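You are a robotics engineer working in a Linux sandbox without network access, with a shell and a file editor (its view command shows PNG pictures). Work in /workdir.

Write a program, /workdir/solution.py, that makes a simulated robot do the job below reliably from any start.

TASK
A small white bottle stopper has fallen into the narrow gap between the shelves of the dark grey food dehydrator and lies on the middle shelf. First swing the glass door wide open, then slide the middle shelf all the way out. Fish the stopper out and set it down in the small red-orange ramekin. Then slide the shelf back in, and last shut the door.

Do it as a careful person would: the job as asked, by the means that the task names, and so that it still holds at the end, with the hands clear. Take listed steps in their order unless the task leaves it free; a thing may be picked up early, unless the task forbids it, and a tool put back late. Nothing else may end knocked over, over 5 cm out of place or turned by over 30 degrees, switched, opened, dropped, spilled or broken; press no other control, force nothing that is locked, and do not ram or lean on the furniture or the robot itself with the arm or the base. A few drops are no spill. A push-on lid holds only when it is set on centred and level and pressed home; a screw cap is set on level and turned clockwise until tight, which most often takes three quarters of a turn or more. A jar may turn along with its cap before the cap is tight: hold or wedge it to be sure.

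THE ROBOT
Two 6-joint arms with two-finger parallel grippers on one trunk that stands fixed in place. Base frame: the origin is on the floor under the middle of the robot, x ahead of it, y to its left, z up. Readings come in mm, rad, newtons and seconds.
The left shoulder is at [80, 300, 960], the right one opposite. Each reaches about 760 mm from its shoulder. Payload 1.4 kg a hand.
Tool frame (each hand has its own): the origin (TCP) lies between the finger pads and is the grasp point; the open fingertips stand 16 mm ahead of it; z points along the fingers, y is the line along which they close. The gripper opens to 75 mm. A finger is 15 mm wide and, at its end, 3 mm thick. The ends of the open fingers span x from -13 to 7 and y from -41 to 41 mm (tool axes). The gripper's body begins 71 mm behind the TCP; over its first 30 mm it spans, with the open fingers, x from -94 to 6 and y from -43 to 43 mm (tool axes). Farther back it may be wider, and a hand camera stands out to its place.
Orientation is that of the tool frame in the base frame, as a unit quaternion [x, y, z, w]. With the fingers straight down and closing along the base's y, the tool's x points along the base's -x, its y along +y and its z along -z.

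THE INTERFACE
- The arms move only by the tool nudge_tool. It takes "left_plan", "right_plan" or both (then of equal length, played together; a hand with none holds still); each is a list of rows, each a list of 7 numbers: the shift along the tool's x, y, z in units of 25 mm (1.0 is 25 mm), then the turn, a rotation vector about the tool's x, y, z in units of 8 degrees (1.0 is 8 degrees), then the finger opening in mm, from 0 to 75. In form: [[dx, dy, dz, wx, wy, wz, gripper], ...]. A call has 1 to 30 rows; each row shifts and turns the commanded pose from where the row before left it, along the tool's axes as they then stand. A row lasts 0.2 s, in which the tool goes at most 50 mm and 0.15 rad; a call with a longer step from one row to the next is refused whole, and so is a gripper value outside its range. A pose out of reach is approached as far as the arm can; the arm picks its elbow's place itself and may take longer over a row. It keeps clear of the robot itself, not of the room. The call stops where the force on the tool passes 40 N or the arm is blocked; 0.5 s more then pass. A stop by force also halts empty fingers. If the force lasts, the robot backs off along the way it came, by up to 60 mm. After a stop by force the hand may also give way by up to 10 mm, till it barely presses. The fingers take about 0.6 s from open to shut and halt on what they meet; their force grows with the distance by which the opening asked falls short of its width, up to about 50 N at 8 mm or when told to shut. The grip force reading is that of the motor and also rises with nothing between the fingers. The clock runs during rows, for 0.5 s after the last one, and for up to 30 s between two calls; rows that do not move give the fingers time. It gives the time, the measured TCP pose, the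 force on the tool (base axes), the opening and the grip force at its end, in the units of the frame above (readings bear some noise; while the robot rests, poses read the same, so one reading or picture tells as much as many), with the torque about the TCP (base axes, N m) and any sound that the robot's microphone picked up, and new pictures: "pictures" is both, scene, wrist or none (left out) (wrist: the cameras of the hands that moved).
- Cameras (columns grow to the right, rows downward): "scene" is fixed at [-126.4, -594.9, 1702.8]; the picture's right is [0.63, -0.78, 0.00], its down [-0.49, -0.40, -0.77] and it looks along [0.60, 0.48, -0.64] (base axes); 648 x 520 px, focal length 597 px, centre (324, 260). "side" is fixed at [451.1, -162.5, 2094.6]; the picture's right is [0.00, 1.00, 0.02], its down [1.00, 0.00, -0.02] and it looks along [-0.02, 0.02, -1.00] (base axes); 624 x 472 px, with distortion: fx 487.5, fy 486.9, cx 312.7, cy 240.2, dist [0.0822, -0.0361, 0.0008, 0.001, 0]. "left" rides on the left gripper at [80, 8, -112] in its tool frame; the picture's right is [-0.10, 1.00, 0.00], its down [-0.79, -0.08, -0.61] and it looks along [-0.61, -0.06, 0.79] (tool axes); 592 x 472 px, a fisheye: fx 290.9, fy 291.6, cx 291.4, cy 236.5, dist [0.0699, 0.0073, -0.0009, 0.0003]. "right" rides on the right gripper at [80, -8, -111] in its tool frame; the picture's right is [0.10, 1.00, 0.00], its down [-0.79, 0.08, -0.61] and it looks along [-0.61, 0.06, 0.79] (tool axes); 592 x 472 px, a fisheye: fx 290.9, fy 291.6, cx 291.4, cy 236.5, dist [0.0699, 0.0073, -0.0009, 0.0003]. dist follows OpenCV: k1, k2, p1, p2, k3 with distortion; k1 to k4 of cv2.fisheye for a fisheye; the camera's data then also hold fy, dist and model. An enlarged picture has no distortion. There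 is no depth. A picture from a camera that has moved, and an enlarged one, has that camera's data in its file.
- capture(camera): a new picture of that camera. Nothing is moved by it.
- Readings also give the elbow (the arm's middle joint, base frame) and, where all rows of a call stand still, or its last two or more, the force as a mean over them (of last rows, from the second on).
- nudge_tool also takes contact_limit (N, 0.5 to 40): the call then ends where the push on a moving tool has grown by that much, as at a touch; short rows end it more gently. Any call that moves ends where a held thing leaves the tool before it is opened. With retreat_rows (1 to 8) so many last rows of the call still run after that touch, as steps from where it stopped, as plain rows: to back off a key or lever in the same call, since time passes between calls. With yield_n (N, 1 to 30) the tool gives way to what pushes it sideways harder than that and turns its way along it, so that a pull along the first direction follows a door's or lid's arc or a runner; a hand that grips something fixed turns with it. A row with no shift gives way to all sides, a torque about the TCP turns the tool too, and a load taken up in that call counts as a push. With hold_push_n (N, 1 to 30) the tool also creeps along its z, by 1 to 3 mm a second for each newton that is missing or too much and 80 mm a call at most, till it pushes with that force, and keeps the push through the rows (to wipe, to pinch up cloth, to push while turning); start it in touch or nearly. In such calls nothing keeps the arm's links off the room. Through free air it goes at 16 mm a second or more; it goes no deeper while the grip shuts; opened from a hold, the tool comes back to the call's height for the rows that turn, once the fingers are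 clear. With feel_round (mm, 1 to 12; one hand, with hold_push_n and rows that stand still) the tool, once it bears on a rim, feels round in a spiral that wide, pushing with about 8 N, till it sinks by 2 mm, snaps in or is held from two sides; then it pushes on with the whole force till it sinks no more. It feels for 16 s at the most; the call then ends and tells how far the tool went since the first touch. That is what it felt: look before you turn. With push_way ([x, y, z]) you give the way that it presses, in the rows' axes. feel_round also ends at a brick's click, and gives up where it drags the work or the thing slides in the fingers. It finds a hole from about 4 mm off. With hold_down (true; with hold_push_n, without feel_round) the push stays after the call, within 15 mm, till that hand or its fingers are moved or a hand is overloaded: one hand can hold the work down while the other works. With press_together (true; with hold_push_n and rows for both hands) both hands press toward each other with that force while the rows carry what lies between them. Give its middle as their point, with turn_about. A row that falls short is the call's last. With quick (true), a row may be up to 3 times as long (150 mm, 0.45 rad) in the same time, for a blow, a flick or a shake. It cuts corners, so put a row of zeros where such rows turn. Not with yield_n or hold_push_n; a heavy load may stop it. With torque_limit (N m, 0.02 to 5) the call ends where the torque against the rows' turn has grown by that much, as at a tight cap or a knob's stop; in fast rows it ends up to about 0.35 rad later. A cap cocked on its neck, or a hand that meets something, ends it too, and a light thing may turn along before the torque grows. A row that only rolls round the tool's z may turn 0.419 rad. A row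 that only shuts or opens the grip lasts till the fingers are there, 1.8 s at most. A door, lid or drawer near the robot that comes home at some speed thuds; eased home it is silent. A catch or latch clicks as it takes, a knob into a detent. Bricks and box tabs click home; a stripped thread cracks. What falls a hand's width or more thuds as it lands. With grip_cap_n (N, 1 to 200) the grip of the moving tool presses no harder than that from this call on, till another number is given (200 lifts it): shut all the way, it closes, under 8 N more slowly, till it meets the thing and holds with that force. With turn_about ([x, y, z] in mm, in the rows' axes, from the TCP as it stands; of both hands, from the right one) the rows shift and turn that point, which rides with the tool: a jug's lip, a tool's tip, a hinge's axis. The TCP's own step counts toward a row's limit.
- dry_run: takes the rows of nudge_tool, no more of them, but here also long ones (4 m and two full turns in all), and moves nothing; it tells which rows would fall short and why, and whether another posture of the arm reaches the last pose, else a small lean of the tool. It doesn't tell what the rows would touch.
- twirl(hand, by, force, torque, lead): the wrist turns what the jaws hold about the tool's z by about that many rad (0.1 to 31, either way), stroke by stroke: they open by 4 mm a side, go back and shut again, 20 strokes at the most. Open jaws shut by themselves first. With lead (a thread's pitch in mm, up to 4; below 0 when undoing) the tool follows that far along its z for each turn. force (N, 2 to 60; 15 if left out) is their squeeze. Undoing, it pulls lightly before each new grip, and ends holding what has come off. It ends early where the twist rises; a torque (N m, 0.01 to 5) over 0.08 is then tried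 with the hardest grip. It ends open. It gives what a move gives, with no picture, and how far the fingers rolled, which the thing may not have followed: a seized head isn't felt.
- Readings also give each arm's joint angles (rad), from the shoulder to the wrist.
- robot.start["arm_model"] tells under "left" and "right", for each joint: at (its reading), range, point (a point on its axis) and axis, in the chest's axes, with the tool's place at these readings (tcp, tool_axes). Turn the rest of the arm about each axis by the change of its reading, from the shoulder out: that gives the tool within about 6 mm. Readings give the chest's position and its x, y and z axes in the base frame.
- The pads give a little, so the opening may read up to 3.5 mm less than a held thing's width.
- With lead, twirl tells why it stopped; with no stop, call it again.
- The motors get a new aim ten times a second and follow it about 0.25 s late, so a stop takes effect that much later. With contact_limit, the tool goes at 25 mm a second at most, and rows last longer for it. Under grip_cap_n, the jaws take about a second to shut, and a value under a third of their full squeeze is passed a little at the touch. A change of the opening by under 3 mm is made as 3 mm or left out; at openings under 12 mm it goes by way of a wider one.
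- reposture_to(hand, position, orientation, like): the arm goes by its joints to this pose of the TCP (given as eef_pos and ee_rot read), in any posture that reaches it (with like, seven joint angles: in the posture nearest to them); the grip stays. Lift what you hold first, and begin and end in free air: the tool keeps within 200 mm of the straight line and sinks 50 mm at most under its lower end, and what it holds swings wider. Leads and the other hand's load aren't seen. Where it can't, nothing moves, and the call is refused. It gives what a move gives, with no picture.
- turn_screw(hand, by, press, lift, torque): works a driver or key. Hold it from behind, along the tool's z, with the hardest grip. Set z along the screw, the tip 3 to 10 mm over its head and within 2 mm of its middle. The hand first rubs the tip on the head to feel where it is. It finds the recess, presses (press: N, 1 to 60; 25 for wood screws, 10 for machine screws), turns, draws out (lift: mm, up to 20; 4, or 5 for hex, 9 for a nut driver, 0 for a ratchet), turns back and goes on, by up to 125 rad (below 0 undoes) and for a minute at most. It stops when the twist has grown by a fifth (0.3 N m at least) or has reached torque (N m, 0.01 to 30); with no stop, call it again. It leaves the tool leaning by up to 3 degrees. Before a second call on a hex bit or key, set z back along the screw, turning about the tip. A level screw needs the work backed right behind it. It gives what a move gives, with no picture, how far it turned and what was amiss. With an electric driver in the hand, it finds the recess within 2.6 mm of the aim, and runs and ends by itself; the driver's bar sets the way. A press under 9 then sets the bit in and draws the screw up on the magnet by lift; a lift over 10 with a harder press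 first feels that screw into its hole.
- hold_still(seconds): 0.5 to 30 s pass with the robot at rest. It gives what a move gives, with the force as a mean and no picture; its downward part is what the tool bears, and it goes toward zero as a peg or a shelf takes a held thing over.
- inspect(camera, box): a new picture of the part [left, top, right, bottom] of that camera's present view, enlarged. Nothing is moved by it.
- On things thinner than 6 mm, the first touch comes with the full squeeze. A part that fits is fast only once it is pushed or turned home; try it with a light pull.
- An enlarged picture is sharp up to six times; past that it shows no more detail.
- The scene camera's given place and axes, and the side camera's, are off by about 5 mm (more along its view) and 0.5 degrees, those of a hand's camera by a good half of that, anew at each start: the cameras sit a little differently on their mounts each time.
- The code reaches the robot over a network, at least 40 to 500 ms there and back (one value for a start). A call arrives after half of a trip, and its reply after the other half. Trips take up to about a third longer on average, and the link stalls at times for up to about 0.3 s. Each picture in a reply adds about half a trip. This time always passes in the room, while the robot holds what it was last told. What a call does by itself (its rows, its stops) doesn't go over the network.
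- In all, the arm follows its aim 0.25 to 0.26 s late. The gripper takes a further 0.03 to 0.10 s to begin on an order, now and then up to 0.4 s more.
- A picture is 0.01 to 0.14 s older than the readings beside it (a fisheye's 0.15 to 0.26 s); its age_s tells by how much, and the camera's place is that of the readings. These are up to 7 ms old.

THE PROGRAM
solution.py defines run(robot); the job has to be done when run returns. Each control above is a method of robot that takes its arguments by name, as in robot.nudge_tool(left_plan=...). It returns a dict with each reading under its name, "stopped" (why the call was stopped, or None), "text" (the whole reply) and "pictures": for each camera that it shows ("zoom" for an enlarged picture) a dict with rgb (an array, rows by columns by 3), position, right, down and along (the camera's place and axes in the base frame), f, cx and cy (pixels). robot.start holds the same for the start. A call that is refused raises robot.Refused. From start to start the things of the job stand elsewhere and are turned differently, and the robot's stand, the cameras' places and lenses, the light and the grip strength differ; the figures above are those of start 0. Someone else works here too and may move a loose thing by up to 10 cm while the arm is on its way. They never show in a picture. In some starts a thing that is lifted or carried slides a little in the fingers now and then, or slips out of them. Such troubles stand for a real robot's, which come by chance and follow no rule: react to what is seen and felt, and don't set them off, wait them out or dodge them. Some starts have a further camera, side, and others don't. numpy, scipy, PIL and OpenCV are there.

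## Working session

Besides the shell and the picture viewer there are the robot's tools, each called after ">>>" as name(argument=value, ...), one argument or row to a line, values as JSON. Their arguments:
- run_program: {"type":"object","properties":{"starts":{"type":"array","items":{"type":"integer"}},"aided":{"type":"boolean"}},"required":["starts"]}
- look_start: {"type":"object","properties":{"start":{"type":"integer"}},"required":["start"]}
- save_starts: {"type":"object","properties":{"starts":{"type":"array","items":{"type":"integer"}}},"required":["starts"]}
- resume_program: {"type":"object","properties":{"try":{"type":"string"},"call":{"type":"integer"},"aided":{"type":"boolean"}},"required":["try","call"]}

Start 0 reads:
time: 0.0
left_eef_pos: [305.4, 300.1, 885.1]
left_ee_rot: [-0.001, 1.0, -0.003, 0.0]
left_contact_force: [-0.4, 0.3, -0.1]
left_ft_torque: [-0.01, 0.02, 0.0]
left_opening: 75.1
left_grip_force: 0.1
left_joint angles: [-0.005, 0.138, 0.0, 2.065, 0.941, 1.564, -0.003]
left_elbow: [116.1, 300.0, 1220.8]
right_eef_pos: [307.9, -299.5, 884.3]
right_ee_rot: [-0.001, 1.0, 0.003, 0.004]
right_contact_force: [-0.6, 0.3, 0.5]
right_ft_torque: [0.03, 0.01, -0.02]
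right_opening: 75.1
right_grip_force: 0.1
right_joint angles: [-0.002, 0.138, 0.0, 2.065, 0.929, 1.566, -0.002]
right_elbow: [115.9, -300.0, 1221.0]
chest position: [0.1, -0.1, 960.0]
chest axes: [[1.0, 0.0, 0.0], [0.0, 1.0, 0.0], [0.0, 0.0, 1.0]]
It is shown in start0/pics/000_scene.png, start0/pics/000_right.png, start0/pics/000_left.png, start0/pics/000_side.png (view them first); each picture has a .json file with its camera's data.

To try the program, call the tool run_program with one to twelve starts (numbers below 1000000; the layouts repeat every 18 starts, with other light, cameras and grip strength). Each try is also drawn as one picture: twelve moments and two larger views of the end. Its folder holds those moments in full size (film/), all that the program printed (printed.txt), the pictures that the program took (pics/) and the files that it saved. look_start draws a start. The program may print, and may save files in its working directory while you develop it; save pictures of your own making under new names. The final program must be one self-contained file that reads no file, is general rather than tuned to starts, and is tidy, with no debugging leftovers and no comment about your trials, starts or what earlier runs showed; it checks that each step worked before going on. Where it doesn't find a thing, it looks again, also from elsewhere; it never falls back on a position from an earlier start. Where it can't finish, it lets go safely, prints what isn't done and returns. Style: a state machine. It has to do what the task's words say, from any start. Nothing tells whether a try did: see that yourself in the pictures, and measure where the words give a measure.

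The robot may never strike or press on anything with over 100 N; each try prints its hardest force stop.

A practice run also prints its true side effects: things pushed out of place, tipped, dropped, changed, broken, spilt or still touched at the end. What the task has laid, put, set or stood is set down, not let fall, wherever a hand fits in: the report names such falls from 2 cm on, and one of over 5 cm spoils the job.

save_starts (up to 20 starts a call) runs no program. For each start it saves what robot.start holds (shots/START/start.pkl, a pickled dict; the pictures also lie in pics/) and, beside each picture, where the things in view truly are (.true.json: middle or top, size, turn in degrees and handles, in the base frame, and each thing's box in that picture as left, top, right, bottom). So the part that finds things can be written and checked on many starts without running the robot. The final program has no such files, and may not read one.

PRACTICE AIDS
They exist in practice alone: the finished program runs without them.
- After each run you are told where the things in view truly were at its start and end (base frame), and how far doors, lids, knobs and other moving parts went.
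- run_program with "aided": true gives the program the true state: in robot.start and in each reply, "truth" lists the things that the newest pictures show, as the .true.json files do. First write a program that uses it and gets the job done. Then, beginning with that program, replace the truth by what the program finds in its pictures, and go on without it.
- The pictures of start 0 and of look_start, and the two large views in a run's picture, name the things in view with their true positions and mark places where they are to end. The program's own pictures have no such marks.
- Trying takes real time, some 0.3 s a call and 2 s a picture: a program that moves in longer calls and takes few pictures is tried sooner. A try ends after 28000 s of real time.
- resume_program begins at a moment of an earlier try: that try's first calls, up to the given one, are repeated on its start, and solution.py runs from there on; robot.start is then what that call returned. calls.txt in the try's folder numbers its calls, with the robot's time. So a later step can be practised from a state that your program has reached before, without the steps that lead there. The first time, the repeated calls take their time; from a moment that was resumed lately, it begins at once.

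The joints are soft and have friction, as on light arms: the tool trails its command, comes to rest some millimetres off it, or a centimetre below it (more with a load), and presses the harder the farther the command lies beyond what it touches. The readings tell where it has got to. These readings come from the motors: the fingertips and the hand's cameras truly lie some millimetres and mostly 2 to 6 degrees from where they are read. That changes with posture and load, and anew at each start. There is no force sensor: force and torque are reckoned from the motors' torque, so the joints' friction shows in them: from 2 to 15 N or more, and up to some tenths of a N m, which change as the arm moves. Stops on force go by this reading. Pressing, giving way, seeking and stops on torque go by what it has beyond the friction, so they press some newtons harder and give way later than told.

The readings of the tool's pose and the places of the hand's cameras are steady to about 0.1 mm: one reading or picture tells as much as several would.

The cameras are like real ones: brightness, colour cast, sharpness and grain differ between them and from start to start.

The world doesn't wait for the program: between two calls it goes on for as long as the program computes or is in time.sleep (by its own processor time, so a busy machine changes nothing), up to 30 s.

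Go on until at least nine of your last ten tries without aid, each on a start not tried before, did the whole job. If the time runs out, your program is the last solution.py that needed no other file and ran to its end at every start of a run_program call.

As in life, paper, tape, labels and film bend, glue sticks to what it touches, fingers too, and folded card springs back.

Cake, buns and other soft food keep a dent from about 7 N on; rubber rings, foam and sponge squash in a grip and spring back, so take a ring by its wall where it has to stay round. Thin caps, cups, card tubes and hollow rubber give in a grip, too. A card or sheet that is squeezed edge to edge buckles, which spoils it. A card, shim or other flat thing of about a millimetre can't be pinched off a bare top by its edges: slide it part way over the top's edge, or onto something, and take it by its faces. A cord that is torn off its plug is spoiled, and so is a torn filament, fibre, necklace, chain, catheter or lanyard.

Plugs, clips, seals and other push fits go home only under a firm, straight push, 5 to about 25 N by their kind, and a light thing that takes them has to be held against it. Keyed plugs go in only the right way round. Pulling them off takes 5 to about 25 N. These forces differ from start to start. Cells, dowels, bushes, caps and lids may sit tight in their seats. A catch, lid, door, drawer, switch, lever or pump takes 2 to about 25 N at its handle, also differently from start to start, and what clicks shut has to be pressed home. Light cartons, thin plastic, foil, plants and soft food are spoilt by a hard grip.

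```bash
cd /workdir; ls -laR . | head -60; nproc; python3 -V
```

```text
.:
total 16
drwxr-xr-x  4 agent agent 4096 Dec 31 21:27 .
drwxr-xr-x 22 root  root  4096 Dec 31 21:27 ..
drwxr-xr-x  2 agent agent 4096 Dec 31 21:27 pics
drwxr-xr-x  3 agent agent 4096 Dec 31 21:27 start0

./pics:
total 8
drwxr-xr-x 2 agent agent 4096 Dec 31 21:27 .
drwxr-xr-x 4 agent agent 4096 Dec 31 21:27 ..

./start0:
total 12
drwxr-xr-x 3 agent agent 4096 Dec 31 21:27 .
drwxr-xr-x 4 agent agent 4096 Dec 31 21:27 ..
drwxr-xr-x 2 agent agent 4096 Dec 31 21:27 pics

./start0/pics:
total 1920
drwxr-xr-x 2 agent agent   4096 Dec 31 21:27 .
drwxr-xr-x 3 agent agent   4096 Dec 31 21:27 ..
-rw-r--r-- 1 agent agent    273 Jan  1  1970 000_left.json
-rw-r--r-- 1 agent agent 416331 Jan  1  1970 000_left.png
-rw-r--r-- 1 agent agent    271 Jan  1  1970 000_right.json
-rw-r--r-- 1 agent agent 356636 Jan  1  1970 000_right.png
-rw-r--r-- 1 agent agent    195 Jan  1  1970 000_scene.json
-rw-r--r-- 1 agent agent 635988 Jan  1  1970 000_scene.png
-rw-r--r-- 1 agent agent    272 Jan  1  1970 000_side.json
-rw-r--r-- 1 agent agent 524288 Jan  1  1970 000_side.png
2
Python 3.13.15
```

View /workdir/start0/pics/000_scene.png

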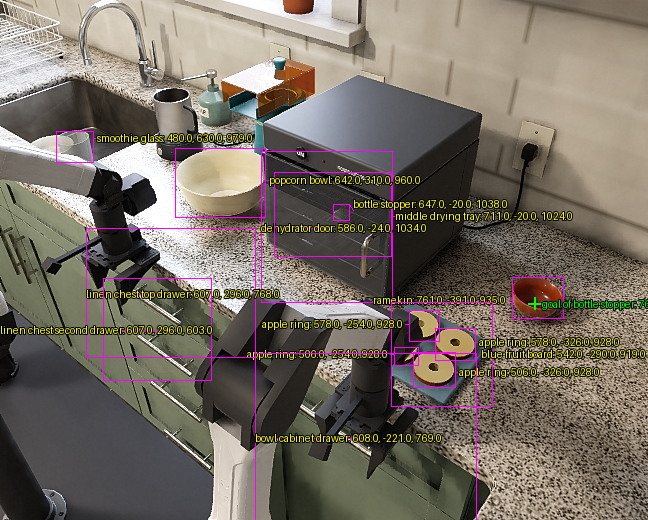

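View /workdir/start0/pics/000_side.png

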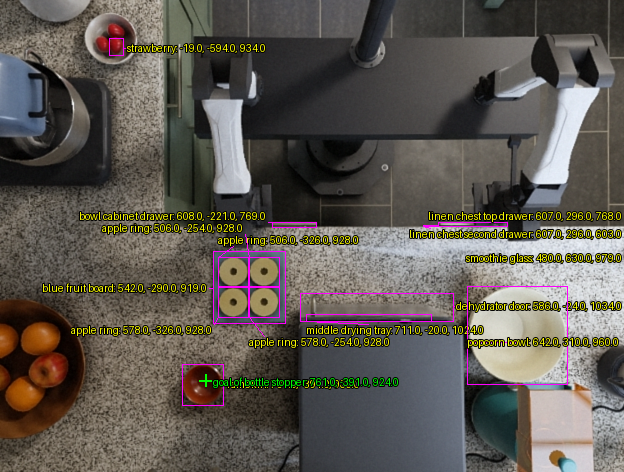

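View /workdir/start0/pics/000_left.png

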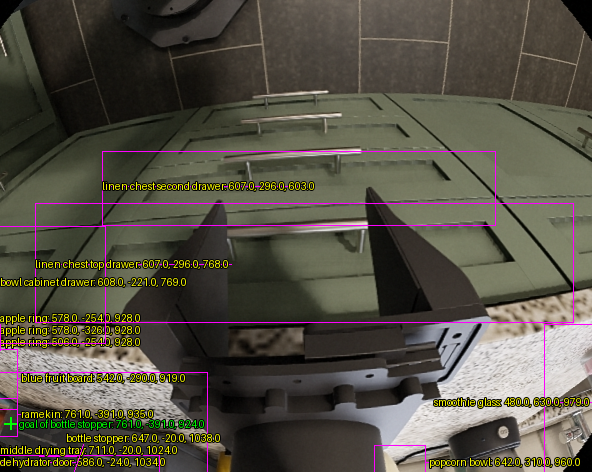

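View /workdir/start0/pics/000_right.png

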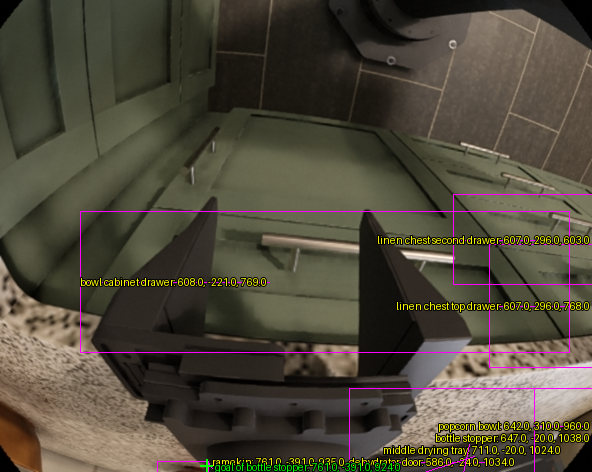

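>>> save_starts(
  starts=[0,1,2,3,4,5,6,7,8,9,10,11,12,13,14,15,16,17],
)

```text
shots/0: start.pkl, pics/000_scene.true.json, pics/000_right.true.json, pics/000_left.true.json, pics/000_side.true.json
shots/1: start.pkl, pics/000_scene.true.json, pics/000_right.true.json, pics/000_left.true.json, pics/000_side.true.json
shots/2: start.pkl, pics/000_scene.true.json, pics/000_right.true.json, pics/000_left.true.json, pics/000_side.true.json
shots/3: start.pkl, pics/000_scene.true.json, pics/000_right.true.json, pics/000_left.true.json, pics/000_side.true.json
shots/4: start.pkl, pics/000_scene.true.json, pics/000_right.true.json, pics/000_left.true.json, pics/000_side.true.json
shots/5: start.pkl, pics/000_scene.true.json, pics/000_right.true.json, pics/000_left.true.json, pics/000_side.true.json
shots/6: start.pkl, pics/000_scene.true.json, pics/000_right.true.json, pics/000_left.true.json, pics/000_side.true.json
shots/7: start.pkl, pics/000_scene.true.json, pics/000_right.true.json, pics/000_left.true.json, pics/000_side.true.json
shots/8: start.pkl, pics/000_scene.true.json, pics/000_right.true.json, pics/000_left.true.json, pics/000_side.true.json
shots/9: start.pkl, pics/000_scene.true.json, pics/000_right.true.json, pics/000_left.true.json, pics/000_side.true.json
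shots/10: start.pkl, pics/000_scene.true.json, pics/000_right.true.json, pics/000_left.true.json, pics/000_side.true.json
shots/11: start.pkl, pics/000_scene.true.json, pics/000_right.true.json, pics/000_left.true.json, pics/000_side.true.json
shots/12: start.pkl, pics/000_scene.true.json, pics/000_right.true.json, pics/000_left.true.json, pics/000_side.true.json
shots/13: start.pkl, pics/000_scene.true.json, pics/000_right.true.json, pics/000_left.true.json, pics/000_side.true.json
shots/14: start.pkl, pics/000_scene.true.json, pics/000_right.true.json, pics/000_left.true.json, pics/000_side.true.json
shots/15: start.pkl, pics/000_scene.true.json, pics/000_right.true.json, pics/000_left.true.json, pics/000_side.true.json
shots/16: start.pkl, pics/000_scene.true.json, pics/000_right.true.json, pics/000_left.true.json, pics/000_side.true.json
shots/17: start.pkl, pics/000_scene.true.json, pics/000_right.true.json, pics/000_left.true.json, pics/000_side.true.json
```

```bash
cd /workdir; cat start0/pics/*.json; ls -R shots | head -40; pip list 2>/dev/null
```

```text
{"position": [225.3, 308.2, 995.7], "right": [0.0978, 0.9952, -0.0076], "down": [0.7871, -0.0726, 0.6126], "along": [0.6091, -0.0659, -0.7904], "f": 290.9, "cx": 291.4, "cy": 236.5, "fy": 291.6, "dist": [0.0699, 0.0073, -0.0009, 0.0003], "model": "fisheye", "age_s": 0.181}{"position": [227.2, -308.3, 994.0], "right": [-0.0973, 0.9953, 0.0039], "down": [0.781, 0.0739, 0.6202], "along": [0.6169, 0.0635, -0.7845], "f": 290.9, "cx": 291.4, "cy": 236.5, "fy": 291.6, "dist": [0.0699, 0.0073, -0.0009, 0.0003], "model": "fisheye", "age_s": 0.173}{"position": [-126.4, -594.9, 1702.8], "right": [0.6266, -0.7794, 0.0], "down": [-0.495, -0.3979, -0.7724], "along": [0.602, 0.484, -0.6351], "f": 597.4, "cx": 324.0, "cy":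 260.0, "age_s": 0.139}{"position": [451.1, -162.5, 2094.6], "right": [0.0, 0.9998, 0.0217], "down": [0.9998, 0.0004, -0.0186], "along": [-0.0186, 0.0217, -0.9996], "f": 487.5, "cx": 312.7, "cy": 240.2, "fy": 486.9, "dist": [0.0822, -0.0361, 0.0008, 0.001, 0], "model": "radial", "age_s": 0.126}shots:
0
1
10
11
12
13
14
15
16
17
2
3
4
5
6
7
8
9

shots/0:
pics
start.pkl

shots/0/pics:
000_left.json
000_left.png
000_left.true.json
000_right.json
000_right.png
000_right.true.json
000_scene.json
000_scene.png
000_scene.true.json
000_side.json
000_side.png
000_side.true.json

shots/1:
pics
```

```bash
cd /workdir; cat shots/0/pics/000_scene.true.json; echo; python3 -c "
import pickle
s=pickle.load(open('shots/0/start.pkl','rb'))
for k,v in s.items():
    if k=='pictures':
        for c,p in v.items(): print(c,{a:(b if a!='rgb' else b.shape) for a,b in p.items()})
    else: print(k,repr(v))
"; python3 -c "
import numpy, scipy, cv2, PIL; print(numpy.__version__, scipy.__version__, cv2.__version__, PIL.__version__)"; python3 -c "import matplotlib"; python3 -c "import torch"; python3 -c "import numba"; which gcc g++; free -g
```

```text
{"time_s": 0.0, "things": [{"name": "dehydrator door", "centre": [586.0, -24.0, 1034.0], "handles": [[556.0, -140.0, 1034.0]], "moves": "turns", "axis": [0.0, 0.0, -1.0], "pivot": [587.0, 128.0, 914.0], "now": 0.0, "shut_open": [0.0, 110.0], "box": [261, 151, 392, 302]}, {"name": "middle drying tray", "centre": [711.0, -20.0, 1024.0], "handles": [[598.0, -20.0, 1032.0]], "moves": "slides", "axis": [-1.0, 0.0, 0.0], "now": 0.0, "shut_open": [0.0, 180.0], "box": [274, 172, 391, 256]}, {"name": "bottle stopper", "centre": [647.0, -20.0, 1038.0], "size": [32.0, 32.0, 24.0], "yaw": 90.0, "tilt": 0, "foot_top_z": [1026.0, 1050.0], "box": [333, 204, 349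, 220]}, {"name": "ramekin", "centre": [761.0, -391.0, 935.0], "size": [90.0, 88.0, 43.0], "yaw": 144.0, "tilt": 0, "foot_top_z": [914.0, 957.0], "box": [512, 277, 563, 318]}, {"name": "apple ring", "centre": [506.0, -326.0, 928.0], "size": [68.0, 68.0, 8.0], "yaw": -90.0, "tilt": 0, "foot_top_z": [924.0, 932.0], "box": [413, 352, 455, 387]}, {"name": "apple ring", "centre": [506.0, -254.0, 928.0], "size": [68.0, 68.0, 8.0], "yaw": -90.0, "tilt": 0, "foot_top_z": [924.0, 932.0], "box": [394, 347, 418, 365]}, {"name": "blue fruit board", "centre": [542.0, -290.0, 919.0], "size": [170.0, 170.0, 10.0], "yaw": -90.0, "tilt": 0, "foot_top_z": [914.0, 924.0], "box": [391, 302, 492, 406]}, {"name": "apple ring", "centre": [578.0, -326.0, 928.0], "size": [68.0, 68.0, 8.0], "yaw": -90.0, "tilt": 0, "foot_top_z": [924.0, 932.0], "box": [435, 328, 475, 360]}, {"name": "apple ring", "centre": [578.0, -254.0, 928.0], "size": [68.0, 68.0, 8.0], "yaw": -90.0, "tilt": 0, "foot_top_z": [924.0, 932.0], "box": [409, 310, 439, 341]}, {"name": "linen chest top drawer", "centre": [607.0, 296.0, 768.0], "handles": [[387.0, 296.0, 788.0]], "moves": "slides", "axis": [-1.0, 0.0, 0.0], "now": 0.0, "shut_open": [0.0, 400.0], "box": [86, 228, 255, 357]}, {"name": "bowl cabinet drawer", "centre": [608.0, -221.0, 769.0], "handles": [[387.0, -221.0, 788.0]], "moves": "slides", "axis": [-1.0, 0.0, 0.0], "now": 0.0, "shut_open": [0.0, 400.0], "box": [255, 353, 476, 520]}, {"name": "popcorn bowl", "centre": [642.0, 310.0, 960.0], "size": [210.0, 205.0, 91.0], "yaw": -90.0, "tilt": 0, "foot_top_z": [914.0, 1005.0], "box": [175, 148, 265, 217]}, {"name": "smoothie glass", "centre": [480.0, 630.0, 979.0], "size": [72.0, 70.0, 130.0], "yaw": 90.0, "tilt": 0, "foot_top_z": [914.0, 1044.0], "box": [56, 131, 93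, 162]}, {"name": "linen chest second drawer", "centre": [607.0, 296.0, 603.0], "handles": [[387.0, 296.0, 622.0]], "moves": "slides", "axis": [-1.0, 0.0, 0.0], "now": -0.0, "shut_open": [0.0, 400.0], "box": [103, 278, 211, 380]}, {"name": "strawberry", "centre": [-19.0, -594.0, 934.0], "size": [30.0, 36.0, 30.0], "yaw": 46.0, "tilt": 54, "foot_top_z": [907.0, 961.0]}]}
stopped None
text 'time: 0.0\nleft_eef_pos: [305.4, 300.1, 885.1]\nleft_ee_rot: [-0.001, 1.0, -0.003, 0.0]\nleft_contact_force: [-0.4, 0.3, -0.1]\nleft_ft_torque: [-0.01, 0.02, 0.0]\nleft_opening: 75.1\nleft_grip_force: 0.1\nleft_joint angles: [-0.005, 0.138, 0.0, 2.065, 0.941, 1.564, -0.003]\nleft_elbow: [116.1, 300.0, 1220.8]\nright_eef_pos: [307.9, -299.5, 884.3]\nright_ee_rot: [-0.001, 1.0, 0.003, 0.004]\nright_contact_force: [-0.6, 0.3, 0.5]\nright_ft_torque: [0.03, 0.01, -0.02]\nright_opening: 75.1\nright_grip_force: 0.1\nright_joint angles: [-0.002, 0.138, 0.0, 2.065, 0.929, 1.566, -0.002]\nright_elbow: [115.9, -300.0, 1221.0]\nchest position: [0.1, -0.1, 960.0]\nchest axes: [[1.0, 0.0, 0.0], [0.0, 1.0, 0.0], [0.0, 0.0, 1.0]]'
time 0.0
left_eef_pos [305.4, 300.1, 885.1]
left_ee_rot [-0.001, 1.0, -0.003, 0.0]
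left_contact_force [-0.4, 0.3, -0.1]
left_ft_torque [-0.01, 0.02, 0.0]
left_opening 75.1
left_grip_force 0.1
left_joint angles [-0.005, 0.138, 0.0, 2.065, 0.941, 1.564, -0.003]
left_elbow [116.1, 300.0, 1220.8]
right_eef_pos [307.9, -299.5, 884.3]
right_ee_rot [-0.001, 1.0, 0.003, 0.004]
right_contact_force [-0.6, 0.3, 0.5]
right_ft_torque [0.03, 0.01, -0.02]
right_opening 75.1
right_grip_force 0.1
right_joint angles [-0.002, 0.138, 0.0, 2.065, 0.929, 1.566, -0.002]
right_elbow [115.9, -300.0, 1221.0]
chest position [0.1, -0.1, 960.0]
chest axes [[1.0, 0.0, 0.0], [0.0, 1.0, 0.0], [0.0, 0.0, 1.0]]
scene {'position': array([-126.4, -594.9, 1702.8]), 'right': array([ 0.6266, -0.7794,  0.    ]), 'down': array([-0.495 , -0.3979, -0.7724]), 'along': array([ 0.602 ,  0.484 , -0.6351]), 'f': 597.4, 'cx': 324.0, 'cy': 260.0, 'age_s': 0.139, 'rgb': (520, 648, 3)}
right {'position': array([ 227.2, -308.3,  994. ]), 'right': array([-0.0973,  0.9953,  0.0039]), 'down': array([0.781 , 0.0739, 0.6202]), 'along': array([ 0.6169,  0.0635, -0.7845]), 'f': 290.9, 'cx': 291.4, 'cy': 236.5, 'fy': 291.6, 'dist': array([ 0.0699,  0.0073, -0.0009,  0.0003]), 'model': 'fisheye', 'age_s': 0.173, 'rgb': (472, 592, 3)}
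left {'position': array([225.3, 308.2, 995.7]), 'right': array([ 0.0978,  0.9952, -0.0076]), 'down': array([ 0.7871, -0.0726,  0.6126]), 'along': array([ 0.6091, -0.0659, -0.7904]), 'f': 290.9, 'cx': 291.4, 'cy': 236.5, 'fy': 291.6, 'dist': array([ 0.0699,  0.0073, -0.0009,  0.0003]), 'model': 'fisheye', 'age_s': 0.181, 'rgb': (472, 592, 3)}
side {'position': array([ 451.1, -162.5, 2094.6]), 'right': array([0.    , 0.9998, 0.0217]), 'down': array([ 9.998e-01,  4.000e-04, -1.860e-02]), 'along': array([-0.0186,  0.0217, -0.9996]), 'f': 487.5, 'cx': 312.7, 'cy': 240.2, 'fy': 486.9, 'dist': array([ 0.0822, -0.0361,  0.0008,  0.001 ,  0.    ]), 'model': 'radial', 'age_s': 0.126, 'rgb': (472, 624, 3)}
arm_model {'left': {'at': [-0.00489, 0.13788, 0.0, 2.06438, 0.94003, 1.56312, -0.00367], 'range': [[-2.58309, 3.01942], [-1.53589, 2.05949], [0.0, 0.0], [0.03491, 3.05433], [-1.53589, 1.53589], [0.03491, 3.10669], [-2.05949, 2.05949]], 'point': [[60.0, 300.0, -40.9], [80.0, 300.1, 0.0], [80.0, 300.1, 0.0], [116.3, 300.3, 261.5], [349.5, 301.4, 165.3], [388.9, 301.6, 91.3], [349.4, 301.1, 56.0]], 'axis': [[0.0, 0.0, -1.0], [-0.0049, 1.0, 0.0], [0.0, 0.0, 0.0], [-0.0049, 1.0, 0.0], [-0.0049, 1.0, 0.0], [1.0, 0.0049, -0.0005], [0.0005, 0.0077, 1.0]], 'slides': [False, False, False, False, False, False, False], 'tcp': [305.3, 300.1, -74.9], 'tool_axes': [[-1.0, -0.0012, 0.0005], [-0.0012, 1.0, -0.0077], [-0.0005, -0.0077, -1.0]]}, 'right': {'at': [-0.00105, 0.1384, 0.0, 2.06472, 0.92904, 1.56591, -0.00244], 'range': [[-2.58309, 3.01942], [-1.53589, 2.05949], [0.0, 0.0], [0.03491, 3.05433], [-1.53589, 1.53589], [0.03491, 3.10669], [-2.05949, 2.05949]], 'point': [[60.0, -300.0, -40.9], [80.0, -300.0, 0.0], [80.0, -300.0, 0.0], [116.4, -300.0, 261.5], [349.5, -300.3, 165.1], [389.7, -300.3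, 91.4], [350.6, -300.1, 55.8]], 'axis': [[0.0, 0.0, 1.0], [0.001, 1.0, 0.0], [0.0, 0.0, 0.0], [0.001, 1.0, 0.0], [0.001, 1.0, 0.0], [-1.0, 0.001, -0.0094], [0.0094, 0.0049, -0.9999]], 'slides': [False, False, False, False, False, False, False], 'tcp': [307.8, -299.5, -75.6], 'tool_axes': [[-1.0, -0.0014, -0.0094], [-0.0014, 1.0, 0.0048], [0.0094, 0.0049, -0.9999]]}}
2.3.5 1.16.1 4.12.0 12.3.0
               total        used        free      shared  buff/cache   available
Mem:               3           0           3           0           0           3
Swap:              0           0           0Traceback (most recent call last):
  File "<string>", line 1, in <module>
    import matplotlib
ModuleNotFoundError: No module named 'matplotlib'
Traceback (most recent call last):
  File "<string>", line 1, in <module>
    import torch
ModuleNotFoundError: No module named 'torch'
Traceback (most recent call last):
  File "<string>", line 1, in <module>
    import numba
ModuleNotFoundError: No module named 'numba'
which: no gcc in (/usr/local/sbin:/usr/local/bin:/usr/sbin:/usr/bin:/sbin:/bin)
which: no g++ in (/usr/local/sbin:/usr/local/bin:/usr/sbin:/usr/bin:/sbin:/bin)
```

```bash
cd /workdir; python3 -c "
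from PIL import Image, ImageDraw
for k in range(3):
    W=Image.new('RGB',(648*3,520*2))
    for i in range(6):
        s=k*6+i
        im=Image.open(f'shots/{s}/pics/000_scene.png').convert('RGB'); print(s,im.size)
        ImageDraw.Draw(im).text((5,5),str(s),fill=(255,0,0))
        W.paste(im,((i%3)*648,(i//3)*520))
    W.save(f'/tmp/m{k}.png')
"
```

```text
0 (648, 520)
1 (648, 520)
2 (648, 520)
3 (648, 520)
4 (648, 520)
5 (648, 520)
6 (648, 520)
7 (648, 520)
8 (648, 520)
9 (648, 520)
10 (648, 520)
11 (648, 520)
12 (648, 520)
13 (648, 520)
14 (648, 520)
15 (648, 520)
16 (648, 520)
17 (648, 520)
```

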